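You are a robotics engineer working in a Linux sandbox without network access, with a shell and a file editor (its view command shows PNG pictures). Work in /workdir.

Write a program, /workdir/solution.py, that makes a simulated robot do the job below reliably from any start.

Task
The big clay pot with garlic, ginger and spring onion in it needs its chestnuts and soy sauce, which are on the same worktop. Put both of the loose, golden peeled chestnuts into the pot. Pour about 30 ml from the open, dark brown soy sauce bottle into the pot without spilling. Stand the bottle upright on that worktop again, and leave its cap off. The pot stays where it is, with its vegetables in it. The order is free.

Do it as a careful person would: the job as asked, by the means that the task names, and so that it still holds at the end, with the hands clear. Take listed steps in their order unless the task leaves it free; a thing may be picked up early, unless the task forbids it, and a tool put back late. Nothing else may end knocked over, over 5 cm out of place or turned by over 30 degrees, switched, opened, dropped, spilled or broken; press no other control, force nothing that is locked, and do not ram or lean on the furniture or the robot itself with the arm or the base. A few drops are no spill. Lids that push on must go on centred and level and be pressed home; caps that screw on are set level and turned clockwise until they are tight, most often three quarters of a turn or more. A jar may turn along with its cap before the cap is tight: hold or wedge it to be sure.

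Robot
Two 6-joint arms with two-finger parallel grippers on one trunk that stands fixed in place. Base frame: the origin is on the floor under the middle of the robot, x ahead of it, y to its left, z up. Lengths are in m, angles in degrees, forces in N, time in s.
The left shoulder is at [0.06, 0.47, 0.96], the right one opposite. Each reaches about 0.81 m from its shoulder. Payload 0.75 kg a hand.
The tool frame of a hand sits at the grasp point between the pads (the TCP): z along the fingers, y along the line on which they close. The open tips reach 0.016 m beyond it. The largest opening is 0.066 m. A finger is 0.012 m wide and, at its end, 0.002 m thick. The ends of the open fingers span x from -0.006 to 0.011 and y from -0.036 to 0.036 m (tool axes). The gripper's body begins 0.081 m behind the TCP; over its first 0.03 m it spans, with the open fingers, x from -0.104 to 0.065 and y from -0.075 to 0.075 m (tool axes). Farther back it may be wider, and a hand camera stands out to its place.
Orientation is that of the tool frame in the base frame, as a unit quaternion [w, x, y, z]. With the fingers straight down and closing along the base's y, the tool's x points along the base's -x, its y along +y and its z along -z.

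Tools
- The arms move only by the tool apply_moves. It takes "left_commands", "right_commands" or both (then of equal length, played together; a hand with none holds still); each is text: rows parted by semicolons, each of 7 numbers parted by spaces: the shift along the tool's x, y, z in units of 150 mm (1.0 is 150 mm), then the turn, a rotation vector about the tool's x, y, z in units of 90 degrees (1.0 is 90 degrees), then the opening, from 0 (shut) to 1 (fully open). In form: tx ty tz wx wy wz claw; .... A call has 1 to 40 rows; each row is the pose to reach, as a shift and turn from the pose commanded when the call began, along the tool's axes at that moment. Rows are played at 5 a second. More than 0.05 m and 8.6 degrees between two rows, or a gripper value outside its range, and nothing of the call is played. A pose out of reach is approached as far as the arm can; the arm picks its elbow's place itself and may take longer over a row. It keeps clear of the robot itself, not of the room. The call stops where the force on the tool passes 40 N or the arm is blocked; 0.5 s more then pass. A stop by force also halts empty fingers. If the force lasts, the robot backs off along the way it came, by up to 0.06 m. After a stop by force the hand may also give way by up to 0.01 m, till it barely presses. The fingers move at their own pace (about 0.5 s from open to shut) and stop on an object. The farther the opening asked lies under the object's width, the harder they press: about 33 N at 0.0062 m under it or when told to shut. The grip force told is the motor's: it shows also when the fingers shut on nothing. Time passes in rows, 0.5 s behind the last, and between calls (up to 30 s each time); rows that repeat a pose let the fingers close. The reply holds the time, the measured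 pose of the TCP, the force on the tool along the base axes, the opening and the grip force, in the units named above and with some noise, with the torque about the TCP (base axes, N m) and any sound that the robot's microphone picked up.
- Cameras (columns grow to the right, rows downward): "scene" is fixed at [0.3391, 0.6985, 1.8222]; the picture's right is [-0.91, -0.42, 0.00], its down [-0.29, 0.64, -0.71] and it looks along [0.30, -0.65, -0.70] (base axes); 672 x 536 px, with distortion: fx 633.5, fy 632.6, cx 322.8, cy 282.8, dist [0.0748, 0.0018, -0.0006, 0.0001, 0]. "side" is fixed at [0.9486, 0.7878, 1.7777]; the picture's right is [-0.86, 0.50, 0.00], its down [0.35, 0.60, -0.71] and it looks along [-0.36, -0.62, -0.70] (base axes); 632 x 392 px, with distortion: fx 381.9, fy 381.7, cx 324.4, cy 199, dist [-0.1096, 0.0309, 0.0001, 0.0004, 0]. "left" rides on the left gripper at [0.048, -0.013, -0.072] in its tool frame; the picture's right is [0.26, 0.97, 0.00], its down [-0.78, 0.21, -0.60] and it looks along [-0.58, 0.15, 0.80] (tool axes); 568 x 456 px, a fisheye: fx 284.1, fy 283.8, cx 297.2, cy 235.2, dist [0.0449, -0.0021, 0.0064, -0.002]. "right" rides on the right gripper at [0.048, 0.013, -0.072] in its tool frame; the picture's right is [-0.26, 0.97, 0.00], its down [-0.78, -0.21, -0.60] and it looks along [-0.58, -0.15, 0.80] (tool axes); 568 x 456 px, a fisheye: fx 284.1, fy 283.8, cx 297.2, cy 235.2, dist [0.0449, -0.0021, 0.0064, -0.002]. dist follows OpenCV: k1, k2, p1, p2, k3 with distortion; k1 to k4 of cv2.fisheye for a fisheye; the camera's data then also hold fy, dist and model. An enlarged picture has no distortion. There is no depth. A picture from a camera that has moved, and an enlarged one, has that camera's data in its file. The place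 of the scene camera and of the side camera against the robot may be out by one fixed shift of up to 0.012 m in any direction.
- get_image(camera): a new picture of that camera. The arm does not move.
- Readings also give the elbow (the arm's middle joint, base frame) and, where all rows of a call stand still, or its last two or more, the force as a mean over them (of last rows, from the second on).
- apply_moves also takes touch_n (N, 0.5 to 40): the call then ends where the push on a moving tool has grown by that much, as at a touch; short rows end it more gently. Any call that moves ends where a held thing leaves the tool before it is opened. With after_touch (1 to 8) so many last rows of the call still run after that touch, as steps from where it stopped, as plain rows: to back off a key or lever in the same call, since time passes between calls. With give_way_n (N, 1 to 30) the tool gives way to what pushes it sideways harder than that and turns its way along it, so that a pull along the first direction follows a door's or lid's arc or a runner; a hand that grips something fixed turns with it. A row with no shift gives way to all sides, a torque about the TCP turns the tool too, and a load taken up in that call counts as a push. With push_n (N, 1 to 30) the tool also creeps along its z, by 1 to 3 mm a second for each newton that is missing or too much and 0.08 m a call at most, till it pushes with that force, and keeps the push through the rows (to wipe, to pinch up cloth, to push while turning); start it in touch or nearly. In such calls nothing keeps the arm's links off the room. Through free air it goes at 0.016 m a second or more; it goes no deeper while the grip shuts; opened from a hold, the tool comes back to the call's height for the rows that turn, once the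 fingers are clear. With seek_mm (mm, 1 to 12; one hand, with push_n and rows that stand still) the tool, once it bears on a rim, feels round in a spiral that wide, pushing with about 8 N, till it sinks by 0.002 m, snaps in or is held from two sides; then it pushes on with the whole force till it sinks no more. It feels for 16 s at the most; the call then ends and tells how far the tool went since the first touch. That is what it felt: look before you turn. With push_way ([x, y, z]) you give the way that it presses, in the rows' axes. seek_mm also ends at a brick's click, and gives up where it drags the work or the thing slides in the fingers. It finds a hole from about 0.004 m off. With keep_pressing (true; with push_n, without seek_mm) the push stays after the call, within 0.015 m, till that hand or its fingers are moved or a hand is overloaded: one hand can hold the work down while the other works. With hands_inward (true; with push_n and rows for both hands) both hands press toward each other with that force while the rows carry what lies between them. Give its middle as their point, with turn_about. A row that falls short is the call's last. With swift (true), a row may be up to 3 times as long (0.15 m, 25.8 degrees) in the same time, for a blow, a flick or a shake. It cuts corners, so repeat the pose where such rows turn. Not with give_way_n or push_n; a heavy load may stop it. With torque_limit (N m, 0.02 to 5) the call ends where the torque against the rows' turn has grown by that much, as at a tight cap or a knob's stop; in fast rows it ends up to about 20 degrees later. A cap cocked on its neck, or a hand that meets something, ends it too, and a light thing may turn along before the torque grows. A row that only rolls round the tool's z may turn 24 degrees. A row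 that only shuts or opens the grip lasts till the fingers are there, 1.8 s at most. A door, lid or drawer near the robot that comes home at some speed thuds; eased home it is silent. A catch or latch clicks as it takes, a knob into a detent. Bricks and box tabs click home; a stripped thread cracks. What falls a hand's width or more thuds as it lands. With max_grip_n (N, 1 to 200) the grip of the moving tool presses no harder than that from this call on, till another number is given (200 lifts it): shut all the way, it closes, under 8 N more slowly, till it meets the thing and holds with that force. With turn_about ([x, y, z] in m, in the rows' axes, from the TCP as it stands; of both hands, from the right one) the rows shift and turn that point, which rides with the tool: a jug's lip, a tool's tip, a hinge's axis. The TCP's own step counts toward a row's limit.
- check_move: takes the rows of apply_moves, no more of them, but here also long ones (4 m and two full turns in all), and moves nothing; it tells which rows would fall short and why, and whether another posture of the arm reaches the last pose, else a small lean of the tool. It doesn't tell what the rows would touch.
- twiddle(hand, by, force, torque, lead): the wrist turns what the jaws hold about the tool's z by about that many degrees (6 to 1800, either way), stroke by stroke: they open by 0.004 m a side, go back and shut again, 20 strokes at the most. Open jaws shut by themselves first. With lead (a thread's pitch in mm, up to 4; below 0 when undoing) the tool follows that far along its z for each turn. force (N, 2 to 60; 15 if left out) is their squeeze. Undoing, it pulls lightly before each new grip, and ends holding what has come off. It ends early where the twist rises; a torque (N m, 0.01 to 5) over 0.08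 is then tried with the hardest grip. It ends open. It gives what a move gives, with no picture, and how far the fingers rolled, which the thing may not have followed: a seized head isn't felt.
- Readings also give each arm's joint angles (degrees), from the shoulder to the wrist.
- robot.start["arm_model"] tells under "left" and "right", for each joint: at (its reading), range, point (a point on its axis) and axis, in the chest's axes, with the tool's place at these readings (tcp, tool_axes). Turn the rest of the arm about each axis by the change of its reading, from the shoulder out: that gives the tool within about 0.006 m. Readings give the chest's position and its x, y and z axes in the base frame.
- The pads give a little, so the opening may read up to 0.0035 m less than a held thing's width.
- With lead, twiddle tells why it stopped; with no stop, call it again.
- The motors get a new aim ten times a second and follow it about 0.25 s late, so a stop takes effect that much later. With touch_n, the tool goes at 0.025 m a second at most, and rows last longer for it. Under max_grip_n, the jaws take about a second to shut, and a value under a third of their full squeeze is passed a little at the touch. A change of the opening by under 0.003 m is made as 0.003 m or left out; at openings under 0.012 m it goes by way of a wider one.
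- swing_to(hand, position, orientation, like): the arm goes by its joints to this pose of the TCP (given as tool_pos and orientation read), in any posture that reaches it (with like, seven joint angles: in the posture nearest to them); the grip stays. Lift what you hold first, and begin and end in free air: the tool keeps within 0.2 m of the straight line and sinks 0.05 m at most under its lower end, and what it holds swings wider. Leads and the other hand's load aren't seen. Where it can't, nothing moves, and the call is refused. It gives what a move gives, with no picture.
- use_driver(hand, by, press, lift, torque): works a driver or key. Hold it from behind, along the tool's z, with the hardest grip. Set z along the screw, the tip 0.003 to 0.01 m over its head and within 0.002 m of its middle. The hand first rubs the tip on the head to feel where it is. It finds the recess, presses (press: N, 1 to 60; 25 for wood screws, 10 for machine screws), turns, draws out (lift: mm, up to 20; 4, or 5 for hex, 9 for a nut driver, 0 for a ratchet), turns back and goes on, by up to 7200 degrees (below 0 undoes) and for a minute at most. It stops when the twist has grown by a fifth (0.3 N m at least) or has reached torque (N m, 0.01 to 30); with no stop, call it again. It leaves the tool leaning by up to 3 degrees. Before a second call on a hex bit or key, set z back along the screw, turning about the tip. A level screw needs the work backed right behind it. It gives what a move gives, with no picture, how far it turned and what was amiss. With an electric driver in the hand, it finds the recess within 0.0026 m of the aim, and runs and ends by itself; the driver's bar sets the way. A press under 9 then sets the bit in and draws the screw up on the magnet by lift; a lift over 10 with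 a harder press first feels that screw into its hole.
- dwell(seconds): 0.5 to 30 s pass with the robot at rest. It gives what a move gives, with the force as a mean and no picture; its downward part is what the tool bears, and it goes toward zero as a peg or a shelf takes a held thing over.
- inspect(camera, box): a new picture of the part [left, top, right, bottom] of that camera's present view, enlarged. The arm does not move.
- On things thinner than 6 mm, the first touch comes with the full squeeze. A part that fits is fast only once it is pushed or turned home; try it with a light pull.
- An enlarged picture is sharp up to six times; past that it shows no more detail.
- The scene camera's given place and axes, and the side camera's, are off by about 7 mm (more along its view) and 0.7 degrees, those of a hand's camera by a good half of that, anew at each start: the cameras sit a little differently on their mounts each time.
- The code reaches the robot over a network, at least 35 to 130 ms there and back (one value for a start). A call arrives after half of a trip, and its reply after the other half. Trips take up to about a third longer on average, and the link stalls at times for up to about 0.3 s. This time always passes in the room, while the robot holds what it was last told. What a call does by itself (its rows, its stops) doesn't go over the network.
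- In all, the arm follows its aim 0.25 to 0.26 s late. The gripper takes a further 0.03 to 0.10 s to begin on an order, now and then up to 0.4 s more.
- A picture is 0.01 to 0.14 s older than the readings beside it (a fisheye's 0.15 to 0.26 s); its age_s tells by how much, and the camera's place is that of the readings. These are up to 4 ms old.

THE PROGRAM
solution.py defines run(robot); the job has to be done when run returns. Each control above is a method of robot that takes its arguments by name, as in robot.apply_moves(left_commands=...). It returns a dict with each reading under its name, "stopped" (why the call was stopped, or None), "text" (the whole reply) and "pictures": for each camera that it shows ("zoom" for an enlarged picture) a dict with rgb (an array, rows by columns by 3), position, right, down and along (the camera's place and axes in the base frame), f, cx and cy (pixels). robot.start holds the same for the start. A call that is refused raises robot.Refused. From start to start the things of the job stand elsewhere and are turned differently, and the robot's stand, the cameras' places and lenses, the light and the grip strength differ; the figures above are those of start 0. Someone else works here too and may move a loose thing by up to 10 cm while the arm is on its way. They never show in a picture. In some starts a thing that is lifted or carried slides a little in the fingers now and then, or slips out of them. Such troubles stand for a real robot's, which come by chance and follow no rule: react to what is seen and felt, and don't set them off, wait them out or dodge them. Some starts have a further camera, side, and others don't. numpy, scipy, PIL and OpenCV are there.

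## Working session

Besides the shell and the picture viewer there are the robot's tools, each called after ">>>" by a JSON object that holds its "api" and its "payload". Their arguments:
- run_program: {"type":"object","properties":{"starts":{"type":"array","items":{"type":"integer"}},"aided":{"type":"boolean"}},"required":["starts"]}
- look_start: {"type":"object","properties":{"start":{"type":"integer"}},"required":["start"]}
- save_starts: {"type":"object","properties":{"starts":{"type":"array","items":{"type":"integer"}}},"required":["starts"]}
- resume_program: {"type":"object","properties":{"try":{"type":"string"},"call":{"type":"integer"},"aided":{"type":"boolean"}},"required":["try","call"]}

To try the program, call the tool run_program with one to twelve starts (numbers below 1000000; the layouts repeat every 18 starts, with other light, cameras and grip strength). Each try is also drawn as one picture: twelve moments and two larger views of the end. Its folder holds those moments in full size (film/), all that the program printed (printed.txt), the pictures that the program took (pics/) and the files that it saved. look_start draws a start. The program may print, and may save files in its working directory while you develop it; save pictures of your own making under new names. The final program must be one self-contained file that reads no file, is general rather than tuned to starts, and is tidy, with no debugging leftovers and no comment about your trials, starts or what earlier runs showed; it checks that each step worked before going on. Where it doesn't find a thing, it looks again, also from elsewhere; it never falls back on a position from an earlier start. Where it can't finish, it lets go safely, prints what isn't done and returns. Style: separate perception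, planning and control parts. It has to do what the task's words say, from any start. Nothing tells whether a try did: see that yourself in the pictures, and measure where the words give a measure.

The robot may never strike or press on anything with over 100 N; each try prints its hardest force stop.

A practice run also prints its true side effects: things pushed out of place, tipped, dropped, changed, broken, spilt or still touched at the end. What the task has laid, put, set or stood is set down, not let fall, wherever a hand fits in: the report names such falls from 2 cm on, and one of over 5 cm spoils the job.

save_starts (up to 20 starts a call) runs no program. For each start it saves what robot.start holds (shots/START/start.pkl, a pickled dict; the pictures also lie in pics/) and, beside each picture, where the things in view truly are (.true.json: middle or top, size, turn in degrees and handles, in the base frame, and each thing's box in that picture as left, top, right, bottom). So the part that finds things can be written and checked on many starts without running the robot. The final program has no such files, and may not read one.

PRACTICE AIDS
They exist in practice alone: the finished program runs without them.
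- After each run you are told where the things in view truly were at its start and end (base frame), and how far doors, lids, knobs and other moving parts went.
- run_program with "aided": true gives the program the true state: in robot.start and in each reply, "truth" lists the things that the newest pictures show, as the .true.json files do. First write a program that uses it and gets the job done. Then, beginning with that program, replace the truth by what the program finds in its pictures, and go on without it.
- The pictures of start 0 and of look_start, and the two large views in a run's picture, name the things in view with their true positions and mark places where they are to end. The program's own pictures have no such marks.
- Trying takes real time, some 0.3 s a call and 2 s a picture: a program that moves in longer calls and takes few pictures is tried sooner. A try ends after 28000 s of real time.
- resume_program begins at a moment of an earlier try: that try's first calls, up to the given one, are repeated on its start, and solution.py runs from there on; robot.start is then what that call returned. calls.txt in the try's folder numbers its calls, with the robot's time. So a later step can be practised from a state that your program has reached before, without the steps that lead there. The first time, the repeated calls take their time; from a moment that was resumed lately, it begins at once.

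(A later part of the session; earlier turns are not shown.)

>>> {"api": "run_program", "payload": {"starts": [4039,4040,4041,4042,4043,4044,4045,4046,4047,4048,4049,4021]}}

```text
start 4039: the program ran to its end; ended at 264 s after 515 calls; force stops 0; side effects: none; picture: runs/032_start4039/film.png
truly, at the start (base frame, m): peeled chestnut middle [0.6, 0.302, 0.921], turned 155.0 degrees; clay pot middle [0.62, 0.02, 0.965], turned 180.0 degrees; peeled chestnut middle [0.52, 0.289, 0.921], turned 154.0 degrees; soy sauce bottle middle [0.537, -0.219, 1.004], turned -74.0 degrees; sink unit worktop top [0.808, 0.033, 0.91], turned -90.0 degrees; rear left burner knob middle [0.413, -0.521, 0.866], turned to 0.0 degrees (shut 0.0, open 270.0); front left burner knob middle [0.413, -0.404, 0.866], turned to 0.0 degrees (shut 0.0, open 270.0); oven dial middle [0.413, -0.658, 0.866], turned to 0.0 degrees (shut 0.0, open 270.0); medium burner cap middle [0.598, -0.428, 0.918], turned -180.0 degrees; spring onion piece middle [0.557, 0.017, 0.926], turned -113.0 degrees; ginger slice middle [0.57, 0.051, 0.924], turned 180.0 degrees; garlic clove middle [0.576, 0.076, 0.926], turned 111.0 degrees; spring onion piece middle [0.568, 0.028, 0.927], turned -107.0 degrees
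truly, at the end (base frame, m): peeled chestnut middle [0.624, -0.013, 0.933], turned 150.0 degrees; clay pot middle [0.62, 0.02, 0.965], turned 180.0 degrees; peeled chestnut middle [0.665, 0.036, 0.935], turned 132.0 degrees; soy sauce bottle middle [0.542, -0.218, 1.004], turned -73.0 degrees; sink unit worktop top [0.808, 0.033, 0.91], turned -90.0 degrees; rear left burner knob middle [0.413, -0.521, 0.866], turned to 0.0 degrees (shut 0.0, open 270.0); front left burner knob middle [0.413, -0.404, 0.866], turned to 0.0 degrees (shut 0.0, open 270.0); oven dial middle [0.413, -0.658, 0.866], turned to 0.0 degrees (shut 0.0, open 270.0); medium burner cap middle [0.598, -0.428, 0.918], turned -180.0 degrees; spring onion piece middle [0.547, 0.029, 0.929], turned -83.0 degrees; garlic clove middle [0.564, 0.084, 0.927], turned -163.0 degrees; spring onion piece middle [0.56, 0.009, 0.929], turned -87.0 degrees; rear right burner knob middle [0.413, -0.795, 0.866], turned to 0.0 degrees (shut 0.0, open 270.0); ginger slice middle [0.568, 0.02, 0.923], turned -138.0 degrees
truly, parts that move: rear left burner knob turns from 0 (shut) to 270 (open) degrees: 0 at the start, 0 to 0 on the way, 0 at the end; front left burner knob turns from 0 (shut) to 270 (open) degrees: 0 at the start, 0 to 0 on the way, 0 at the end; oven dial turns from 0 (shut) to 270 (open) degrees: 0 at the start, 0 to 0 on the way, 0 at the end; rear right burner knob turns from 0 (shut) to 270 (open) degrees: 0 at the start, 0 to 0 on the way, 0 at the end
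about 33 ml of sauce poured
Done.

start 4040: the program ran to its end; ended at 177 s after 315 calls; force stops 0; side effects: spring onion on the floor; spring onion was pushed out of place; picture: runs/032_start4040/film.png
truly, at the start (base frame, m): peeled chestnut middle [0.619, 0.352, 0.921], turned 167.0 degrees; clay pot middle [0.62, 0.07, 0.965], turned 180.0 degrees; peeled chestnut middle [0.556, 0.388, 0.921], turned -39.0 degrees; soy sauce bottle middle [0.638, -0.184, 1.004], turned -40.0 degrees; sink unit worktop top [0.808, 0.083, 0.91], turned -90.0 degrees; rear left burner knob middle [0.413, -0.471, 0.866], turned to 0.0 degrees (shut 0.0, open 270.0); front left burner knob middle [0.413, -0.354, 0.866], turned to 0.0 degrees (shut 0.0, open 270.0); oven dial middle [0.413, -0.608, 0.866], turned to 0.0 degrees (shut 0.0, open 270.0); medium burner cap middle [0.598, -0.378, 0.918], turned -180.0 degrees; garlic clove middle [0.576, 0.126, 0.926], turned 111.0 degrees; ginger slice middle [0.57, 0.101, 0.924], turned 180.0 degrees; spring onion piece middle [0.557, 0.067, 0.926], turned -113.0 degrees; rear right burner knob middle [0.413, -0.745, 0.866], turned to 0.0 degrees (shut 0.0, open 270.0); spring onion piece middle [0.568, 0.078, 0.927], turned -107.0 degrees; ginger slice middle [0.607, 0.159, 0.935], turned 169.0 degrees; spring onion piece middle [0.607, 0.14, 0.931], turned 5.0 degrees
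truly, at the end (base frame, m): peeled chestnut middle [0.62, 0.034, 0.932], turned 146.0 degrees; clay pot middle [0.62, 0.07, 0.965], turned 180.0 degrees; peeled chestnut middle [0.635, 0.086, 0.934], turned -170.0 degrees; soy sauce bottle middle [0.642, -0.184, 1.004], turned -42.0 degrees; sink unit worktop top [0.808, 0.083, 0.91], turned -90.0 degrees; rear left burner knob middle [0.413, -0.471, 0.866], turned to 0.0 degrees (shut 0.0, open 270.0); front left burner knob middle [0.413, -0.354, 0.866], turned to 0.0 degrees (shut 0.0, open 270.0); oven dial middle [0.413, -0.608, 0.866], turned to 0.0 degrees (shut 0.0, open 270.0); medium burner cap middle [0.598, -0.378, 0.918], turned -180.0 degrees; garlic clove middle [0.549, 0.118, 0.927], turned -143.0 degrees; spring onion piece middle [0.558, 0.065, 0.924], turned 98.0 degrees; spring onion piece middle [0.583, 0.122, 0.928], turned 22.0 degrees; rear right burner knob middle [0.413, -0.745, 0.866], turned to 0.0 degrees (shut 0.0, open 270.0); ginger slice middle [0.577, 0.091, 0.923], turned 178.0 degrees; spring onion piece middle [0.586, 0.091, 0.929], turned 30.0 degrees; ginger slice middle [0.6, 0.147, 0.928], turned 175.0 degrees
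truly, parts that move: rear left burner knob turns from 0 (shut) to 270 (open) degrees: 0 at the start, 0 to 0 on the way, 0 at the end; front left burner knob turns from 0 (shut) to 270 (open) degrees: 0 at the start, 0 to 0 on the way, 0 at the end; oven dial turns from 0 (shut) to 270 (open) degrees: 0 at the start, 0 to 0 on the way, 0 at the end; rear right burner knob turns from 0 (shut) to 270 (open) degrees: 0 at the start, 0 to 0 on the way, 0 at the end; kettle switch turns from 0 (shut) to 14 (open) degrees: 0 at the start, 0 to 0 on the way, 0 at the end
about 32 ml of sauce poured
Done.

start 4041: the program ran to its end; ended at 184 s after 316 calls; force stops 0; side effects: none; picture: runs/032_start4041/film.png
truly, at the start (base frame, m): peeled chestnut middle [0.563, 0.282, 0.921], turned 140.0 degrees; clay pot middle [0.62, 0.02, 0.965], turned 180.0 degrees; peeled chestnut middle [0.636, 0.303, 0.921], turned -25.0 degrees; soy sauce bottle middle [0.627, -0.248, 1.004], turned 7.0 degrees; sink unit worktop top [0.808, 0.033, 0.91], turned -90.0 degrees; rear left burner knob middle [0.413, -0.521, 0.866], turned to 0.0 degrees (shut 0.0, open 270.0); front left burner knob middle [0.413, -0.404, 0.866], turned to 0.0 degrees (shut 0.0, open 270.0); oven dial middle [0.413, -0.658, 0.866], turned to 0.0 degrees (shut 0.0, open 270.0); medium burner cap middle [0.598, -0.428, 0.918], turned -180.0 degrees
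truly, at the end (base frame, m): peeled chestnut middle [0.66, 0.046, 0.935], turned 129.0 degrees; clay pot middle [0.62, 0.02, 0.965], turned 180.0 degrees; peeled chestnut middle [0.61, -0.021, 0.932], turned -48.0 degrees; soy sauce bottle middle [0.63, -0.248, 1.004], turned 6.0 degrees; sink unit worktop top [0.808, 0.033, 0.91], turned -90.0 degrees; rear left burner knob middle [0.413, -0.521, 0.866], turned to 0.0 degrees (shut 0.0, open 270.0); front left burner knob middle [0.413, -0.404, 0.866], turned to 0.0 degrees (shut 0.0, open 270.0); oven dial middle [0.413, -0.658, 0.866], turned to 0.0 degrees (shut 0.0, open 270.0); medium burner cap middle [0.598, -0.428, 0.918], turned -180.0 degrees; rear right burner knob middle [0.413, -0.795, 0.866], turned to 0.0 degrees (shut 0.0, open 270.0)
truly, parts that move: rear left burner knob turns from 0 (shut) to 270 (open) degrees: 0 at the start, 0 to 0 on the way, 0 at the end; front left burner knob turns from 0 (shut) to 270 (open) degrees: 0 at the start, 0 to 0 on the way, 0 at the end; oven dial turns from 0 (shut) to 270 (open) degrees: 0 at the start, 0 to 0 on the way, 0 at the end; kettle switch turns from 0 (shut) to 14 (open) degrees: 0 at the start, 0 to 0 on the way, 0 at the end; rear right burner knob turns from 0 (shut) to 270 (open) degrees: 0 at the start, 0 to 0 on the way, 0 at the end
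about 26 ml of sauce poured
Done.

start 4042: the program ran to its end; ended at 197 s after 299 calls; force stops 0; side effects: none; picture: runs/032_start4042/film.png
truly, at the start (base frame, m): peeled chestnut middle [0.601, 0.301, 0.921], turned -139.0 degrees; clay pot middle [0.62, 0.02, 0.965], turned 180.0 degrees; peeled chestnut middle [0.532, 0.288, 0.921], turned -31.0 degrees; soy sauce bottle middle [0.665, -0.223, 1.004], turned -154.0 degrees; sink unit worktop top [0.808, 0.033, 0.91], turned -90.0 degrees; rear left burner knob middle [0.413, -0.521, 0.866], turned to 0.0 degrees (shut 0.0, open 270.0); front left burner knob middle [0.413, -0.404, 0.866], turned to 0.0 degrees (shut 0.0, open 270.0); oven dial middle [0.413, -0.658, 0.866], turned to 0.0 degrees (shut 0.0, open 270.0); medium burner cap middle [0.598, -0.428, 0.918], turned -180.0 degrees; garlic clove middle [0.576, 0.076, 0.926], turned 111.0 degrees; ginger slice middle [0.57, 0.051, 0.924], turned 180.0 degrees; ginger slice middle [0.607, 0.109, 0.935], turned 169.0 degrees; spring onion piece middle [0.557, 0.017, 0.926], turned -113.0 degrees; spring onion piece middle [0.568, 0.028, 0.927], turned -107.0 degrees; spring onion piece middle [0.607, 0.09, 0.931], turned 5.0 degrees; spring onion piece middle [0.585, 0.037, 0.928], turned 61.0 degrees
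truly, at the end (base frame, m): peeled chestnut middle [0.617, -0.011, 0.932], turned -162.0 degrees; clay pot middle [0.62, 0.02, 0.965], turned -180.0 degrees; peeled chestnut middle [0.665, 0.047, 0.932], turned -31.0 degrees; soy sauce bottle middle [0.667, -0.221, 1.004], turned -149.0 degrees; sink unit worktop top [0.808, 0.033, 0.91], turned -90.0 degrees; rear left burner knob middle [0.413, -0.521, 0.866], turned to 0.0 degrees (shut 0.0, open 270.0); front left burner knob middle [0.413, -0.404, 0.866], turned to 0.0 degrees (shut 0.0, open 270.0); oven dial middle [0.413, -0.658, 0.866], turned to 0.0 degrees (shut 0.0, open 270.0); medium burner cap middle [0.598, -0.428, 0.918], turned -180.0 degrees; spring onion piece middle [0.553, 0.058, 0.926], turned -118.0 degrees; garlic clove middle [0.575, 0.061, 0.925], turned -46.0 degrees; spring onion piece middle [0.587, 0.068, 0.926], turned -72.0 degrees; spring onion piece middle [0.542, -0.003, 0.926], turned 114.0 degrees; ginger slice middle [0.568, 0.031, 0.923], turned 155.0 degrees; spring onion piece middle [0.591, 0.042, 0.929], turned -31.0 degrees; spring onion piece middle [0.55, -0.007, 0.926], turned -68.0 degrees
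truly, parts that move: rear left burner knob turns from 0 (shut) to 270 (open) degrees: 0 at the start, 0 to 0 on the way, 0 at the end; front left burner knob turns from 0 (shut) to 270 (open) degrees: 0 at the start, 0 to 0 on the way, 0 at the end; oven dial turns from 0 (shut) to 270 (open) degrees: 0 at the start, 0 to 0 on the way, 0 at the end; kettle switch turns from 0 (shut) to 14 (open) degrees: 0 at the start, 0 to 0 on the way, 0 at the end; kettle lid turns from 0 (shut) to 82 (open) degrees: -0 at the start, -0 to -0 on the way, -0 at the end
about 30 ml of sauce poured
Done.

start 4043: the program ran to its end; ended at 245 s after 492 calls; force stops 0; side effects: spring onion on the floor; spring onion was pushed out of place; picture: runs/032_start4043/film.png
truly, at the start (base frame, m): peeled chestnut middle [0.537, 0.271, 0.921], turned -154.0 degrees; clay pot middle [0.62, 0.02, 0.965], turned 180.0 degrees; peeled chestnut middle [0.647, 0.272, 0.921], turned -11.0 degrees; soy sauce bottle middle [0.608, -0.247, 1.004], turned -15.0 degrees; sink unit worktop top [0.808, 0.033, 0.91], turned -90.0 degrees; rear left burner knob middle [0.413, -0.521, 0.866], turned to 0.0 degrees (shut 0.0, open 270.0); front left burner knob middle [0.413, -0.404, 0.866], turned to 0.0 degrees (shut 0.0, open 270.0); oven dial middle [0.413, -0.658, 0.866], turned to 0.0 degrees (shut 0.0, open 270.0); medium burner cap middle [0.598, -0.428, 0.918], turned -180.0 degrees; spring onion piece middle [0.557, 0.017, 0.926], turned -113.0 degrees; ginger slice middle [0.57, 0.051, 0.924], turned 180.0 degrees; garlic clove middle [0.576, 0.076, 0.926], turned 111.0 degrees; spring onion piece middle [0.568, 0.028, 0.927], turned -107.0 degrees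; rear right burner knob middle [0.413, -0.795, 0.866], turned to 0.0 degrees (shut 0.0, open 270.0); ginger slice middle [0.607, 0.109, 0.935], turned 169.0 degrees; spring onion piece middle [0.585, 0.037, 0.928], turned 61.0 degrees
truly, at the end (base frame, m): peeled chestnut middle [0.665, 0.031, 0.938], turned -166.0 degrees; clay pot middle [0.62, 0.02, 0.965], turned 180.0 degrees; peeled chestnut middle [0.621, -0.018, 0.932], turned -33.0 degrees; soy sauce bottle middle [0.614, -0.245, 1.004], turned -18.0 degrees; sink unit worktop top [0.808, 0.033, 0.91], turned -90.0 degrees; front left burner knob middle [0.413, -0.404, 0.866], turned to 0.0 degrees (shut 0.0, open 270.0); rear left burner knob middle [0.413, -0.521, 0.866], turned to 0.0 degrees (shut 0.0, open 270.0); oven dial middle [0.413, -0.658, 0.866], turned to 0.0 degrees (shut 0.0, open 270.0); medium burner cap middle [0.598, -0.428, 0.918], turned -180.0 degrees; spring onion piece middle [0.556, 0.06, 0.93], turned -130.0 degrees; spring onion piece middle [0.589, 0.092, 0.926], turned -160.0 degrees; garlic clove middle [0.584, 0.079, 0.926], turned -145.0 degrees
truly, parts that move: rear left burner knob turns from 0 (shut) to 270 (open) degrees: 0 at the start, 0 to 0 on the way, 0 at the end; front left burner knob turns from 0 (shut) to 270 (open) degrees: 0 at the start, 0 to 0 on the way, 0 at the end; oven dial turns from 0 (shut) to 270 (open) degrees: 0 at the start, 0 to 0 on the way, 0 at the end; rear right burner knob turns from 0 (shut) to 270 (open) degrees: 0 at the start, 0 to 0 on the way, 0 at the end; kettle switch turns from 0 (shut) to 14 (open) degrees: 0 at the start, 0 to 0 on the way, 0 at the end
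about 30 ml of sauce poured
Done.

start 4044: the program ran to its end; ended at 196 s after 257 calls; force stops 0; side effects: spring onion on the floor; spring onion was pushed out of place; picture: runs/032_start4044/film.png
truly, at the start (base frame, m): peeled chestnut middle [0.571, 0.247, 0.921], turned 80.0 degrees; clay pot middle [0.62, 0.02, 0.965], turned 180.0 degrees; peeled chestnut middle [0.653, 0.323, 0.921], turned 151.0 degrees; soy sauce bottle middle [0.592, -0.208, 1.004], turned -93.0 degrees; sink unit worktop top [0.808, 0.033, 0.91], turned -90.0 degrees; rear left burner knob middle [0.413, -0.521, 0.866], turned to 0.0 degrees (shut 0.0, open 270.0); front left burner knob middle [0.413, -0.404, 0.866], turned to 0.0 degrees (shut 0.0, open 270.0); oven dial middle [0.413, -0.658, 0.866], turned to 0.0 degrees (shut 0.0, open 270.0); medium burner cap middle [0.598, -0.428, 0.918], turned -180.0 degrees; garlic clove middle [0.576, 0.076, 0.926], turned 111.0 degrees; ginger slice middle [0.57, 0.051, 0.924], turned 180.0 degrees; spring onion piece middle [0.557, 0.017, 0.926], turned -113.0 degrees; ginger slice middle [0.607, 0.109, 0.935], turned 169.0 degrees; spring onion piece middle [0.568, 0.028, 0.927], turned -107.0 degrees; spring onion piece middle [0.607, 0.09, 0.931], turned 5.0 degrees; spring onion piece middle [0.585, 0.037, 0.928], turned 61.0 degrees
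truly, at the end (base frame, m): peeled chestnut middle [0.647, 0.06, 0.934], turned 108.0 degrees; clay pot middle [0.62, 0.02, 0.965], turned 180.0 degrees; peeled chestnut middle [0.616, -0.002, 0.932], turned 94.0 degrees; soy sauce bottle middle [0.593, -0.207, 1.004], turned -90.0 degrees; sink unit worktop top [0.808, 0.033, 0.91], turned -90.0 degrees; rear left burner knob middle [0.413, -0.521, 0.866], turned to 0.0 degrees (shut 0.0, open 270.0); front left burner knob middle [0.413, -0.404, 0.866], turned to 0.0 degrees (shut 0.0, open 270.0); oven dial middle [0.413, -0.658, 0.866], turned to 0.0 degrees (shut 0.0, open 270.0); medium burner cap middle [0.598, -0.428, 0.918], turned -180.0 degrees; spring onion piece middle [0.553, 0.065, 0.927], turned -125.0 degrees; spring onion piece middle [0.574, 0.072, 0.934], turned 176.0 degrees; garlic clove middle [0.567, 0.064, 0.926], turned -150.0 degrees; spring onion piece middle [0.572, 0.023, 0.925], turned 104.0 degrees; ginger slice middle [0.603, 0.088, 0.93], turned 85.0 degrees; spring onion piece middle [0.565, 0.007, 0.924], turned 104.0 degrees; spring onion piece middle [0.588, 0.029, 0.931], turned 108.0 degrees
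truly, parts that move: rear left burner knob turns from 0 (shut) to 270 (open) degrees: 0 at the start, 0 to 0 on the way, 0 at the end; front left burner knob turns from 0 (shut) to 270 (open) degrees: 0 at the start, 0 to 0 on the way, 0 at the end; oven dial turns from 0 (shut) to 270 (open) degrees: 0 at the start, 0 to 0 on the way, 0 at the end; kettle switch turns from 0 (shut) to 14 (open) degrees: 0 at the start, 0 to 0 on the way, 0 at the end
about 31 ml of sauce poured
Done.

start 4045: the program ran to its end; ended at 260 s after 284 calls; force stops 0; side effects: none; picture: runs/032_start4045/film.png
truly, at the start (base frame, m): peeled chestnut middle [0.57, 0.232, 0.921], turned 59.0 degrees; clay pot middle [0.626, -0.09, 0.965], turned -5.0 degrees; peeled chestnut middle [0.637, 0.151, 0.921], turned 14.0 degrees; soy sauce bottle middle [0.633, -0.329, 1.004], turned 83.0 degrees; sink unit worktop top [0.808, -0.067, 0.91], turned -90.0 degrees; front left burner knob middle [0.413, -0.504, 0.866], turned to 0.0 degrees (shut 0.0, open 270.0); rear left burner knob middle [0.413, -0.621, 0.866], turned to 0.0 degrees (shut 0.0, open 270.0); medium burner cap middle [0.598, -0.528, 0.918], turned -180.0 degrees; oven dial middle [0.413, -0.758, 0.866], turned to 0.0 degrees (shut 0.0, open 270.0)
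truly, at the end (base frame, m): peeled chestnut middle [0.668, -0.092, 0.932], turned -164.0 degrees; clay pot middle [0.626, -0.09, 0.965], turned -5.0 degrees; peeled chestnut middle [0.649, -0.052, 0.931], turned -140.0 degrees; soy sauce bottle middle [0.635, -0.328, 1.004], turned 83.0 degrees; sink unit worktop top [0.808, -0.067, 0.91], turned -90.0 degrees; front left burner knob middle [0.413, -0.504, 0.866], turned to 0.0 degrees (shut 0.0, open 270.0); rear left burner knob middle [0.413, -0.621, 0.866], turned to 0.0 degrees (shut 0.0, open 270.0); medium burner cap middle [0.598, -0.528, 0.918], turned -180.0 degrees; oven dial middle [0.413, -0.758, 0.866], turned to 0.0 degrees (shut 0.0, open 270.0)
truly, parts that move: front left burner knob turns from 0 (shut) to 270 (open) degrees: 0 at the start, 0 to 0 on the way, 0 at the end; rear left burner knob turns from 0 (shut) to 270 (open) degrees: 0 at the start, 0 to 0 on the way, 0 at the end; oven dial turns from 0 (shut) to 270 (open) degrees: 0 at the start, 0 to 0 on the way, 0 at the end; kettle switch turns from 0 (shut) to 14 (open) degrees: 0 at the start, 0 to 0 on the way, 0 at the end
about 28 ml of sauce poured
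Done.

start 4046: the program ran to its end; ended at 299 s after 383 calls; force stops 0; side effects: spring onion was dropped, not set down; spring onion was dropped, not set down; picture: runs/032_start4046/film.png
truly, at the start (base frame, m): peeled chestnut middle [0.541, 0.25, 0.921], turned 5.0 degrees; clay pot middle [0.62, -0.03, 0.965], turned 180.0 degrees; peeled chestnut middle [0.616, 0.249, 0.921], turned 55.0 degrees; soy sauce bottle middle [0.562, -0.298, 1.004], turned -81.0 degrees; sink unit worktop top [0.808, -0.017, 0.91], turned -90.0 degrees; front left burner knob middle [0.413, -0.454, 0.866], turned to 0.0 degrees (shut 0.0, open 270.0); rear left burner knob middle [0.413, -0.571, 0.866], turned to 0.0 degrees (shut 0.0, open 270.0); medium burner cap middle [0.598, -0.478, 0.918], turned -180.0 degrees; oven dial middle [0.413, -0.708, 0.866], turned to 0.0 degrees (shut 0.0, open 270.0)
truly, at the end (base frame, m): peeled chestnut middle [0.598, -0.077, 0.932], turned 149.0 degrees; clay pot middle [0.62, -0.03, 0.965], turned -180.0 degrees; peeled chestnut middle [0.639, -0.038, 0.932], turned -110.0 degrees; soy sauce bottle middle [0.563, -0.295, 1.004], turned -89.0 degrees; sink unit worktop top [0.808, -0.017, 0.91], turned -90.0 degrees; front left burner knob middle [0.413, -0.454, 0.866], turned to 0.0 degrees (shut 0.0, open 270.0); rear left burner knob middle [0.413, -0.571, 0.866], turned to 0.0 degrees (shut 0.0, open 270.0); medium burner cap middle [0.598, -0.478, 0.918], turned -180.0 degrees; oven dial middle [0.413, -0.708, 0.866], turned to 0.0 degrees (shut 0.0, open 270.0); left burner grate middle [0.703, -0.466, 0.926], turned 180.0 degrees
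truly, parts that move: front left burner knob turns from 0 (shut) to 270 (open) degrees: 0 at the start, 0 to 0 on the way, 0 at the end; rear left burner knob turns from 0 (shut) to 270 (open) degrees: 0 at the start, 0 to 0 on the way, 0 at the end; oven dial turns from 0 (shut) to 270 (open) degrees: 0 at the start, 0 to 0 on the way, 0 at the end
chestnut: the right arm stopped in row 1 (right hand): the held thing left the tool; the commanded pose is now the measured one
sauce: the bottle slid down in the fingers
about 27 ml of sauce poured
Done.

start 4047: the program ran to its end; ended at 252 s after 275 calls; force stops 0; side effects: none; picture: runs/032_start4047/film.png
truly, at the start (base frame, m): peeled chestnut middle [0.615, 0.276, 0.921], turned 9.0 degrees; clay pot middle [0.62, -0.03, 0.965], turned 180.0 degrees; peeled chestnut middle [0.515, 0.207, 0.921], turned -125.0 degrees; soy sauce bottle middle [0.527, -0.268, 1.004], turned 137.0 degrees; sink unit worktop top [0.808, -0.017, 0.91], turned -90.0 degrees; front left burner knob middle [0.413, -0.454, 0.866], turned to 0.0 degrees (shut 0.0, open 270.0); rear left burner knob middle [0.413, -0.571, 0.866], turned to 0.0 degrees (shut 0.0, open 270.0); medium burner cap middle [0.598, -0.478, 0.918], turned -180.0 degrees; oven dial middle [0.413, -0.708, 0.866], turned to 0.0 degrees (shut 0.0, open 270.0)
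truly, at the end (base frame, m): peeled chestnut middle [0.618, 0.007, 0.934], turned -56.0 degrees; clay pot middle [0.62, -0.03, 0.965], turned -180.0 degrees; peeled chestnut middle [0.647, -0.037, 0.936], turned 40.0 degrees; soy sauce bottle middle [0.532, -0.269, 1.004], turned 135.0 degrees; sink unit worktop top [0.808, -0.017, 0.91], turned -90.0 degrees; front left burner knob middle [0.413, -0.454, 0.866], turned to 0.0 degrees (shut 0.0, open 270.0); rear left burner knob middle [0.413, -0.571, 0.866], turned to 0.0 degrees (shut 0.0, open 270.0); medium burner cap middle [0.598, -0.478, 0.918], turned -180.0 degrees; oven dial middle [0.413, -0.708, 0.866], turned to 0.0 degrees (shut 0.0, open 270.0)
truly, parts that move: front left burner knob turns from 0 (shut) to 270 (open) degrees: 0 at the start, 0 to 0 on the way, 0 at the end; rear left burner knob turns from 0 (shut) to 270 (open) degrees: 0 at the start, 0 to 0 on the way, 0 at the end; oven dial turns from 0 (shut) to 270 (open) degrees: 0 at the start, 0 to 0 on the way, 0 at the end
about 27 ml of sauce poured
Done.

start 4048: the program ran to its end; ended at 200 s after 353 calls; force stops 4, the hardest at 40 N; side effects: spring onion on the floor; spring onion on the floor; garlic clove on the floor; spring onion was pushed out of place; soy sauce was dropped, not set down; picture: runs/032_start4048/film.png
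truly, at the start (base frame, m): peeled chestnut middle [0.588, 0.288, 0.921], turned 178.0 degrees; clay pot middle [0.62, 0.02, 0.965], turned 180.0 degrees; peeled chestnut middle [0.595, 0.238, 0.921], turned -93.0 degrees; soy sauce bottle middle [0.578, -0.208, 1.004], turned 33.0 degrees; sink unit worktop top [0.808, 0.033, 0.91], turned -90.0 degrees; rear left burner knob middle [0.413, -0.521, 0.866], turned to 0.0 degrees (shut 0.0, open 270.0); front left burner knob middle [0.413, -0.404, 0.866], turned to 0.0 degrees (shut 0.0, open 270.0); oven dial middle [0.413, -0.658, 0.866], turned to 0.0 degrees (shut 0.0, open 270.0); medium burner cap middle [0.598, -0.428, 0.918], turned -180.0 degrees
truly, at the end (base frame, m): peeled chestnut middle [0.663, 0.036, 0.939], turned -138.0 degrees; clay pot middle [0.62, 0.02, 0.965], turned -180.0 degrees; peeled chestnut middle [0.594, 0.012, 0.931], turned 135.0 degrees; soy sauce bottle middle [0.582, -0.205, 1.004], turned 34.0 degrees; sink unit worktop top [0.808, 0.033, 0.91], turned -90.0 degrees; rear left burner knob middle [0.413, -0.521, 0.866], turned to 0.0 degrees (shut 0.0, open 270.0); front left burner knob middle [0.413, -0.404, 0.866], turned to 0.0 degrees (shut 0.0, open 270.0); oven dial middle [0.413, -0.658, 0.866], turned to 0.0 degrees (shut 0.0, open 270.0); medium burner cap middle [0.598, -0.428, 0.918], turned -180.0 degrees; left burner grate middle [0.703, -0.416, 0.926], turned 180.0 degrees
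truly, parts that move: rear left burner knob turns from 0 (shut) to 270 (open) degrees: 0 at the start, 0 to 0 on the way, 0 at the end; front left burner knob turns from 0 (shut) to 270 (open) degrees: 0 at the start, 0 to 0 on the way, 0 at the end; oven dial turns from 0 (shut) to 270 (open) degrees: 0 at the start, 0 to 0 on the way, 0 at the end; kettle switch turns from 0 (shut) to 14 (open) degrees: 0 at the start, 0 to 0 on the way, 0 at the end
about 34 ml of sauce poured
Done.

start 4049: the program ran to its end; ended at 186 s after 336 calls; force stops 1, the hardest at 40 N; side effects: spring onion on the floor; spring onion was pushed out of place; picture: runs/032_start4049/film.png
truly, at the start (base frame, m): peeled chestnut middle [0.533, 0.314, 0.921], turned -85.0 degrees; clay pot middle [0.62, 0.02, 0.965], turned 180.0 degrees; peeled chestnut middle [0.635, 0.311, 0.921], turned -108.0 degrees; soy sauce bottle middle [0.537, -0.216, 1.004], turned 28.0 degrees; sink unit worktop top [0.808, 0.033, 0.91], turned -90.0 degrees; rear left burner knob middle [0.413, -0.521, 0.866], turned to 0.0 degrees (shut 0.0, open 270.0); front left burner knob middle [0.413, -0.404, 0.866], turned to 0.0 degrees (shut 0.0, open 270.0); oven dial middle [0.413, -0.658, 0.866], turned to 0.0 degrees (shut 0.0, open 270.0); medium burner cap middle [0.598, -0.428, 0.918], turned -180.0 degrees; garlic clove middle [0.576, 0.076, 0.926], turned 111.0 degrees; ginger slice middle [0.57, 0.051, 0.924], turned 180.0 degrees; spring onion piece middle [0.557, 0.017, 0.926], turned -113.0 degrees; ginger slice middle [0.607, 0.109, 0.935], turned 169.0 degrees; spring onion piece middle [0.568, 0.028, 0.927], turned -107.0 degrees; spring onion piece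 middle [0.607, 0.09, 0.931], turned 5.0 degrees; spring onion piece middle [0.585, 0.037, 0.928], turned 61.0 degrees
truly, at the end (base frame, m): peeled chestnut middle [0.65, 0.037, 0.94], turned -111.0 degrees; clay pot middle [0.62, 0.02, 0.965], turned 180.0 degrees; peeled chestnut middle [0.617, -0.016, 0.932], turned -149.0 degrees; soy sauce bottle middle [0.541, -0.213, 1.004], turned 21.0 degrees; sink unit worktop top [0.808, 0.033, 0.91], turned -90.0 degrees; rear left burner knob middle [0.413, -0.521, 0.866], turned to 0.0 degrees (shut 0.0, open 270.0); front left burner knob middle [0.413, -0.404, 0.866], turned to 0.0 degrees (shut 0.0, open 270.0); oven dial middle [0.413, -0.658, 0.866], turned to 0.0 degrees (shut 0.0, open 270.0); medium burner cap middle [0.598, -0.428, 0.918], turned -180.0 degrees; ginger slice middle [0.564, 0.051, 0.927], turned 87.0 degrees; spring onion piece middle [0.586, 0.072, 0.934], turned -44.0 degrees; spring onion piece middle [0.562, 0.019, 0.925], turned 134.0 degrees; ginger slice middle [0.603, 0.098, 0.929], turned 179.0 degrees; spring onion piece middle [0.603, 0.079, 0.929], turned 37.0 degrees; spring onion piece middle [0.61, 0.065, 0.924], turned -149.0 degrees; spring onion piece middle [0.608, 0.049, 0.923], turned 41.0 degrees
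truly, parts that move: rear left burner knob turns from 0 (shut) to 270 (open) degrees: 0 at the start, 0 to 0 on the way, 0 at the end; front left burner knob turns from 0 (shut) to 270 (open) degrees: 0 at the start, 0 to 0 on the way, 0 at the end; oven dial turns from 0 (shut) to 270 (open) degrees: 0 at the start, 0 to 0 on the way, 0 at the end; rear right burner knob turns from 0 (shut) to 270 (open) degrees: 0 at the start, 0 to 0 on the way, 0 at the end
about 25 ml of sauce poured
Done.

start 4021: the program ran to its end; ended at 185 s after 305 calls; force stops 0; side effects: none; picture: runs/032_start4021/film.png
truly, at the start (base frame, m): peeled chestnut middle [0.6, 0.302, 0.921], turned 155.0 degrees; clay pot middle [0.62, 0.02, 0.965], turned 180.0 degrees; peeled chestnut middle [0.52, 0.289, 0.921], turned 154.0 degrees; soy sauce bottle middle [0.537, -0.219, 1.004], turned -74.0 degrees; sink unit worktop top [0.808, 0.033, 0.91], turned -90.0 degrees; rear left burner knob middle [0.413, -0.521, 0.866], turned to 0.0 degrees (shut 0.0, open 270.0); front left burner knob middle [0.413, -0.404, 0.866], turned to 0.0 degrees (shut 0.0, open 270.0); oven dial middle [0.413, -0.658, 0.866], turned to 0.0 degrees (shut 0.0, open 270.0); medium burner cap middle [0.598, -0.428, 0.918], turned -180.0 degrees
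truly, at the end (base frame, m): peeled chestnut middle [0.618, -0.015, 0.932], turned 133.0 degrees; clay pot middle [0.62, 0.02, 0.965], turned -180.0 degrees; peeled chestnut middle [0.665, 0.041, 0.933], turned 126.0 degrees; soy sauce bottle middle [0.54, -0.218, 1.004], turned -73.0 degrees; sink unit worktop top [0.808, 0.033, 0.91], turned -90.0 degrees; rear left burner knob middle [0.413, -0.521, 0.866], turned to 0.0 degrees (shut 0.0, open 270.0); front left burner knob middle [0.413, -0.404, 0.866], turned to 0.0 degrees (shut 0.0, open 270.0); oven dial middle [0.413, -0.658, 0.866], turned to 0.0 degrees (shut 0.0, open 270.0); medium burner cap middle [0.598, -0.428, 0.918], turned -180.0 degrees; rear right burner knob middle [0.413, -0.795, 0.866], turned to 0.0 degrees (shut 0.0, open 270.0)
truly, parts that move: rear left burner knob turns from 0 (shut) to 270 (open) degrees: 0 at the start, 0 to 0 on the way, 0 at the end; front left burner knob turns from 0 (shut) to 270 (open) degrees: 0 at the start, 0 to 0 on the way, 0 at the end; oven dial turns from 0 (shut) to 270 (open) degrees: 0 at the start, 0 to 0 on the way, 0 at the end; rear right burner knob turns from 0 (shut) to 270 (open) degrees: 0 at the start, 0 to 0 on the way, 0 at the end
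about 28 ml of sauce poured
Done.
```

```bash
cd /workdir; for s in 4040 4043 4044 4046 4048 4049 4041; do echo $s; awk '/== pour/{n++} n>=1' runs/032_start$s/log.txt | grep -E "^ #[0-9]+ t|thud|==|refind_held" | sed -E 's/Body.*\), ([0-9.]+)\)/\1/; s/\(Body.*//; s/Body.*//; s/err.*(T[0-9.]+)/\1/; s/err.*//; s/Pose//' | awk '/== stand/{for(i=n-2;i<n;i++)print b[i]; p=1} {b[n++]=$0} p{print}' | head -24 | cut -c1-150; done
```

```text
4040
   TEXT heard: thud
 #299 t152.6 r n1 ([ 0.6334 -0.0805  1.0774] y14 p19) T78.72 
== stand right 
   TEXT heard: thud
 #300 t156.0 r n14 ([ 0.6559 -0.1954  1.1421] y24 p34) T19.80 
    refind_held (0.702 
 #302 t158.6 r n9 ([ 0.6499 -0.1982  0.9954] y24 p18) T3.42 
    refind_held (0.7364 
 #304 t161.0 r n8 ([ 0.6483 -0.1986  0.9945] y24 p13) T0.95 
 #305 t161.9 r n1 ([ 0.6479 -0.1989  0.9869] y24 p14) 
 #306 t164.3 r n9 ([ 0.5649 -0.2364  0.9772] y25 p17) 
 #307 t166.4 r n8 ([ 0.5521 -0.2443  1.0325] y24 p47) 
== gauge right 
 #308 t168.4 r n7 ([ 0.5529 -0.2426  1.1805] y25 p55) 
 #311 t169.9 r n1 ([ 0.5626 -0.2291  1.1603] y25 p56) 
== park wall 1907
 #314 t173.8 l n13 ([0.2904 0.2043 1.2124] y-96 p90) 
 #315 t177.1 r n13 ([ 0.306  -0.4693  1.1563] y-179 p90) 
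4043
 #317 t152.0 r n1 ([ 0.664  -0.1234  1.0828] y10 p17) T85.22 
 #319 t152.9 r n1 ([ 0.6639 -0.1232  1.0824] y10 p18) T78.09 
== stand right 
   TEXT heard: thud, thud, thud
 #320 t156.2 r n14 ([ 0.6341 -0.2565  1.1542] y19 p33) T16.55 
    refind_held (0.6648 
   TEXT heard: thud
 #322 t158.8 r n9 ([ 0.6261 -0.262   1.0246] y19 p17) T0.98 
    refind_held (0.727 
 #324 t161.2 r n8 ([ 0.6262 -0.2591  0.9929] y20 p14) T1.82 
 #325 t162.1 r n1 ([ 0.6258 -0.2595  0.9848] y20 p15) 
 #326 t164.5 r n9 ([ 0.5397 -0.2933  0.9779] y20 p17) 
 #327 t166.8 r n9 ([ 0.5263 -0.2999  1.0361] y20 p47) 
== gauge right 
 #328 t169.0 r n8 ([ 0.5503 -0.2895  1.1806] y19 p60) 
 #331 t170.4 r n1 ([ 0.5547 -0.2836  1.1563] y20 p64) 
== serve right 
 #334 t173.2 l n7 ([0.4659 0.147  1.1885] y-39 p47) 
 #336 t175.7 l n7 ([0.4169 0.1862 1.1158] y-39 p32) 
== grasp right 
 #339 t178.6 r n8 ([ 0.5254 -0.2929  1.0387] y21 p47) 
 #341 t181.9 r n11 ([ 0.5337 -0.2899  1.0054] y20 p13) 
 #342 t183.2 r n4 ([ 0.535  -0.2934  0.9879] y20 p14) 
 #344 t185.6 r n6 ([ 0.5784 -0.285   0.9895] y19 p15) 
4044
 #239 t168.3 r n1 ([ 0.6604 -0.1154  1.0803] y11 p18) T85.96 
 #241 t169.4 r n1 ([ 0.6607 -0.1158  1.0807] y11 p18) T78.57 
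== stand right 
   TEXT heard: thud, thud
 #242 t172.9 r n14 ([ 0.6093 -0.1986  1.1555] y25 p33) T15.70 
    refind_held (0.7254 
 #244 t175.6 r n9 ([ 0.6041 -0.2028  1.0276] y25 p17) T0.94 
    refind_held (0.7373 
 #246 t178.2 r n8 ([ 0.6044 -0.2023  0.9948] y26 p15) T1.90 
 #247 t180.1 r n1 ([ 0.6044 -0.2022  0.9946] y26 p15) 
 #248 t182.5 r n9 ([ 0.519  -0.2439  0.9854] y26 p17) 
 #249 t184.7 r n8 ([ 0.5063 -0.2518  1.0359] y26 p47) 
== gauge right 
 #250 t187.0 r n8 ([ 0.5295 -0.2387  1.1801] y26 p60) 
 #253 t188.7 r n1 ([ 0.5387 -0.2371  1.1583] y26 p63) 
== park wall 1798
 #256 t192.9 l n13 ([0.3014 0.1885 1.2107] y-43 p90) 
 #257 t196.2 r n13 ([ 0.305  -0.4693  1.1565] y177 p90) 
4046
 #361 t272.4 r n1 ([ 0.6398 -0.1447  1.0735] y10 p19) T84.45 
 #367 t273.7 r n1 ([ 0.6399 -0.1446  1.0736] y10 p19) T77.46 
== stand right 
   TEXT heard: thud
 #368 t277.1 r n14 ([ 0.5711 -0.2816  1.1553] y21 p33) T17.46 
    refind_held (0.7344 
 #370 t279.8 r n9 ([ 0.5624 -0.2844  1.0248] y21 p17) T0.94 
    refind_held (0.7506 
 #372 t282.1 r n8 ([ 0.5664 -0.285   0.9946] y21 p14) T2.53 
 #373 t283.1 r n1 ([ 0.5646 -0.2856  0.9841] y21 p15) 
 #374 t285.5 r n9 ([ 0.4764 -0.3173  0.9787] y20 p17) 
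 #375 t287.9 r n9 ([ 0.4604 -0.3221  1.0347] y21 p47) 
== gauge right 
 #376 t290.3 r n9 ([ 0.4917 -0.3126  1.1778] y21 p68) 
 #379 t292.1 r n1 ([ 0.4983 -0.3063  1.1472] y20 p69) 
== park wall 1708
 #382 t296.2 l n13 ([0.31   0.4651 1.1443] y175 p87) 
 #383 t298.8 r n10 ([ 0.3074 -0.4679  1.1513] y170 p89) 
4048
 #332 t173.9 r n1 ([ 0.6542 -0.1054  1.0814] y12 p18) T87.50 
 #334 t174.8 r n1 ([ 0.6547 -0.105   1.0823] y12 p18) T80.46 
== stand right 
 #335 t178.2 r n14 ([ 0.5967 -0.1941  1.155 ] y27 p33) T18.02 
    refind_held (0.6515 
 #337 t180.8 r n10 ([ 0.6002 -0.1903  1.0661] y28 p20) T5.29 
    refind_held (0.6808 
 #339 t181.8 r n1 ([ 0.5993 -0.1919  1.0598] y28 p20) T5.00 
 #340 t182.8 r n1 ([ 0.5991 -0.1918  1.0592] y28 p20) 
   TEXT heard: thud
 #341 t185.1 r n9 ([ 0.527  -0.2307  1.0981] y28 p21) 
 #342 t187.1 r n7 ([ 0.5083 -0.2418  1.1091] y27 p50) 
== gauge right 
 #343 t188.9 r n8 ([ 0.5471 -0.2211  1.1868] y27 p61) 
 #346 t191.0 r n4 ([ 0.5604 -0.2118  1.1509] y26 p65) 
 #349 t193.4 r n5 ([ 0.5343 -0.225   1.2023] y27 p59) 
== park wall 2082
 #352 t197.2 l n13 ([0.3022 0.4699 1.1504] y-163 p88) 
 #353 t200.2 r n12 ([ 0.3283 -0.4572  1.1613] y30 p89) 
4049
 #305 t156.6 r n1 ([ 0.657  -0.1128  1.0817] y11 p18) T87.60 
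 #317 t158.2 r n1 ([ 0.657  -0.1124  1.0817] y11 p18) T80.80 
== stand right 
 #318 t161.6 r n14 ([ 0.5556 -0.2191  1.1604] y27 p33) T17.19 
    refind_held (0.7044 
   TEXT heard: thud
 #320 t164.3 r n10 ([ 0.5478 -0.2213  1.0276] y27 p16) T1.03 
    refind_held (0.6647 
 #322 t166.8 r n8 ([ 0.5501 -0.2184  0.994 ] y27 p13) T1.95 
 #323 t168.6 r n1 ([ 0.5501 -0.2184  0.9941] y27 p13) 
 #324 t170.9 r n9 ([ 0.4729 -0.2623  0.9878] y26 p16) 
 #325 t173.3 r n9 ([ 0.4576 -0.2691  1.0418] y26 p47) 
== gauge right 
 #326 t175.7 r n9 ([ 0.4856 -0.2524  1.182 ] y25 p68) 
 #329 t177.1 r n1 ([ 0.4969 -0.2457  1.1495] y25 p68) 
 #332 t179.3 r n4 ([ 0.4976 -0.2429  1.1904] y26 p64) 
== park wall 1826
 #335 t183.2 l n13 ([0.3025 0.1875 1.2089] y137 p90) 
 #336 t186.2 r n12 ([ 0.302  -0.4696  1.1574] y171 p90) 
4041
 #266 t155.5 r n1 ([ 0.6466 -0.0956  1.0828] y13 p18) T84.43 
 #300 t159.2 r n1 ([ 0.6473 -0.0955  1.0839] y13 p18) T76.86 
== stand right 
 #301 t162.6 r n14 ([ 0.6415 -0.2302  1.1526] y23 p33) T18.48 
    refind_held (0.6544 
 #303 t165.4 r n10 ([ 0.6329 -0.2343  1.016 ] y23 p16) T1.94 
    refind_held (0.7066 
 #305 t167.7 r n8 ([ 0.6325 -0.2369  0.9945] y22 p12) T2.75 
 #306 t168.5 r n1 ([ 0.6322 -0.2364  0.9878] y23 p12) 
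 #307 t170.9 r n9 ([ 0.5496 -0.2704  0.9808] y22 p17) 
 #308 t173.3 r n9 ([ 0.5341 -0.2774  1.0364] y22 p47) 
== gauge right 
 #309 t175.4 r n8 ([ 0.5488 -0.2717  1.1827] y21 p58) 
 #312 t177.2 r n1 ([ 0.5653 -0.2631  1.158 ] y22 p59) 
== park wall 1711
 #315 t181.2 l n13 ([0.3033 0.4681 1.1515] y169 p89) 
 #316 t184.3 r n13 ([ 0.3054 -0.4711  1.1568] y-168 p89) 
```

```bash
cd /workdir && awk '/== stand/{n++} n>=1' runs/032_start4048/log.txt | head -20 | cut -c1-260; grep -n -i "stopped" runs/032_start4048/log.txt | cut -c1-230;  grep -E "refind_held" runs/032_start4048/log.txt;  awk '/== stand/{n++} n>=1' runs/032_start4040/log.txt | head -10 | cut -c1-200
```

```text
== stand right (Body([ 0.5832 -0.2025  0.912 ] ax [0. 0.]), Pose([ 0.59   -0.2     0.9905] y27 p15), Pose([ 0.5929 -0.2019  0.9845] y27 p16), 0, 15) wall 1817
 #335 t178.2 r n14 Pose([ 0.5967 -0.1941  1.155 ] y27 p33) err [  7.   5. -25.] [ 0.3  2.8 -0.6] F [22. 13.  5.] w 0.049 g33 q [27 15 69 -3 40 -1] T18.02 
 #336 get_image right
    refind_held (Body([0.079  0.0003 0.0118] [-0.969 -0.01  -0.245]), 0.6515) 
   TEXT right hand out of reach, approached as far as the arm can: row 8 (row 8: the arm can't take that pose from this posture; short by 0.017 m and 2.0 degrees)
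 #337 t180.8 r n10 Pose([ 0.6002 -0.1903  1.0661] y28 p20) err [10.  7. 40.] [-0.4  5.3 -0. ] F [1. 3. 4.] w 0.049 g33 q [27 15 94 -9  1  5] T5.29 
 #338 get_image right
    refind_held (Body([0.0785 0.0005 0.0129] [-0.967 -0.005 -0.255]), 0.6808) 
 #339 t181.8 r n1 Pose([ 0.5993 -0.1919  1.0598] y28 p20) err [ 9.  6. 41.] [-0.3  5.  -0.1] F [1. 3. 4.] w 0.049 g33 q [27 16 95 -9  1  6] T5.00 
 #340 t182.8 r n1 Pose([ 0.5991 -0.1918  1.0592] y28 p20) err [ 9.  6. 40.] [-0.3  5.1 -0.2] F [-0.  2.  3.] w 0.066 g0 q [27 16 95 -8  1  5] 
   TEXT heard: thud
 #341 t185.1 r n9 Pose([ 0.527  -0.2307  1.0981] y28 p21) err [19.  9. 37.] [-0.4  5.6 -0.3] F [16.  7.  0.] w 0.066 g0 q [ 27  -1 109   1   4  -4] 
 #342 t187.1 r n7 Pose([ 0.5083 -0.2418  1.1091] y27 p50) err [12.  5. 48.] [0.1 4.7 0.1] F [-14.  -9. -10.] w 0.066 g0 q [27  3 86 -3 52  0] 
== gauge right Body([ 0.5832 -0.2025  0.912 ] ax [0. 0.]) wall 2025
   TEXT right hand out of reach, approached as far as the arm can: row 6 (row 6: the arm is stretched; short by 0.014 m and 2.0 degrees)
 #343 t188.9 r n8 Pose([ 0.5471 -0.2211  1.1868] y27 p61) err [26. 13.  5.] [0.3 0.4 0.2] F [-8. -4. -4.] w 0.066 g0 q [ 27  34  18  -3 101  -2] 
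 #344 get_image right
    refind_bottle (Body([ 0.5778 -0.1963  0.886 ] ax [2.  0.4]), 0.6561) 
    level right Body([ 0.5944 -0.1926  0.8909] ax [0. 0.]) tilt [ 3.5 -2.   0. ] in tool [ 70.3   8.1 215.4]
 #345 inspect right
67:   TEXT stops so far: 1, the hardest at 40 N stopped in row 5 (left hand): the force on the tool passed its limit at 40 N (the readings are from after the stop); the commanded pose is now the measured one
68: #33 t40.1 l n19 Pose([0.6405 0.0528 0.9582] y-35 p47) err [0. 0. 0.] [0. 0. 0.] F [-28.  20.  -4.] w 0.0487 g0 q [-36  54  32  -1  50   0] stopped in row 5 (left hand): the force on the tool passed its limit at 40 N (the readi
69:   TEXT stops so far: 2, the hardest at 40 N stopped in row 8 (left hand): the force on the tool passed its limit at 40 N (the readings are from after the stop); the commanded pose is now the measured one
70: #34 t42.2 l n22 Pose([0.6397 0.0505 0.9681] y-36 p45) err [0. 0. 0.] [0. 0. 0.] F [-24.  18.  -3.] w 0.0487 g0 q [-36  53  33  -2  49   0] stopped in row 8 (left hand): the force on the tool passed its limit at 40 N (the readi
71:   TEXT stops so far: 3, the hardest at 40 N stopped in row 8 (left hand): the force on the tool passed its limit at 40 N (the readings are from after the stop); the commanded pose is now the measured one
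72: #35 t44.2 l n21 Pose([0.6352 0.0547 0.9829] y-36 p46) err [0. 0. 0.] [0. 0. 0.] F [-28.  19.  -5.] w 0.0487 g0 q [-36  51  34  -1  51   0] stopped in row 8 (left hand): the force on the tool passed its limit at 40 N (the readi
130:   TEXT stopped in row 5 (left hand): the force on the tool passed its limit at 40 N (the readings are from after the stop); the commanded pose is now the measured one
131: #64 t84.0 l n20 Pose([ 0.6154 -0.0072  0.9629] y-41 p41) err [0. 0. 0.] [0. 0. 0.] F [-7.  6.  2.] w 0.0456 g0 q [-41  55  32   0  44   0] stopped in row 5 (left hand): the force on the tool passed its limit at 40 N (the read
    refind_held (Body([ 0.0783 -0.0005  0.0133] [-0.966  0.001 -0.258]), 0.6437) 
    refind_held (Body([ 0.0774 -0.0011  0.0136] [-0.964  0.004 -0.264]), 0.6314) 
    refind_held (Body([ 0.0787 -0.0004  0.0133] [-0.966  0.002 -0.259]), 0.6472) 
    refind_held (Body([ 0.0791 -0.0002  0.0131] [-0.967  0.    -0.256]), 0.6045) (2.1s)
    refind_held (Body([0.079  0.0003 0.0118] [-0.969 -0.01  -0.245]), 0.6515) 
    refind_held (Body([0.0785 0.0005 0.0129] [-0.967 -0.005 -0.255]), 0.6808) 
== stand right (Body([ 0.6393 -0.202   0.9133] ax [0. 0.]), Pose([ 0.6456 -0.2017  0.9945] y24 p14), Pose([ 0.6474 -0.1985  1.0056] y25 p11), 0, 15) wall 1554
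   TEXT heard: thud
 #300 t156.0 r n14 Pose([ 0.6559 -0.1954  1.1421] y24 p34) err [ 11.   7. -43.] [ 0.5  4.2 -0.8] F [  1.   1. -13.] w 0.0488 g28 q [25 29 50  0 43  1] T19.80 
 #301 get_image right
    refind_held (Body([ 0.0801 -0.0002  0.0124] [-0.969 -0.018 -0.248]), 0.702) 
 #302 t158.6 r n9 Pose([ 0.6499 -0.1982  0.9954] y24 p18) err [  4.  -0. -34.] [ 0.2  3.4 -0.3] F [20.  9. -7.] w 0.0491 g28 q [ 25  28  90   3 -12  -2] T3.42 
 #303 get_image right
    refind_held (Body([0.0804 0.0001 0.0127] [-0.969 -0.018 -0.247]), 0.7364) 
 #304 t161.0 r n8 Pose([ 0.6483 -0.1986  0.9945] y24 p13) err [ 2. -1. 11.] [ 0.2 -0.9 -0.2] F [ 2.  1. 11.] w 0.0488 g28 q [ 25  29  92   2 -20  -2] T0.95 
 #305 t161.9 r n1 Pose([ 0.6479 -0.1989  0.9869] y24 p14) err [ 2. -2.  4.] [ 0.3 -0.3 -0.2] F [ 2. -1.  4.] w 0.0659 g0 q [ 25  29  92   2 -20  -2] 
```

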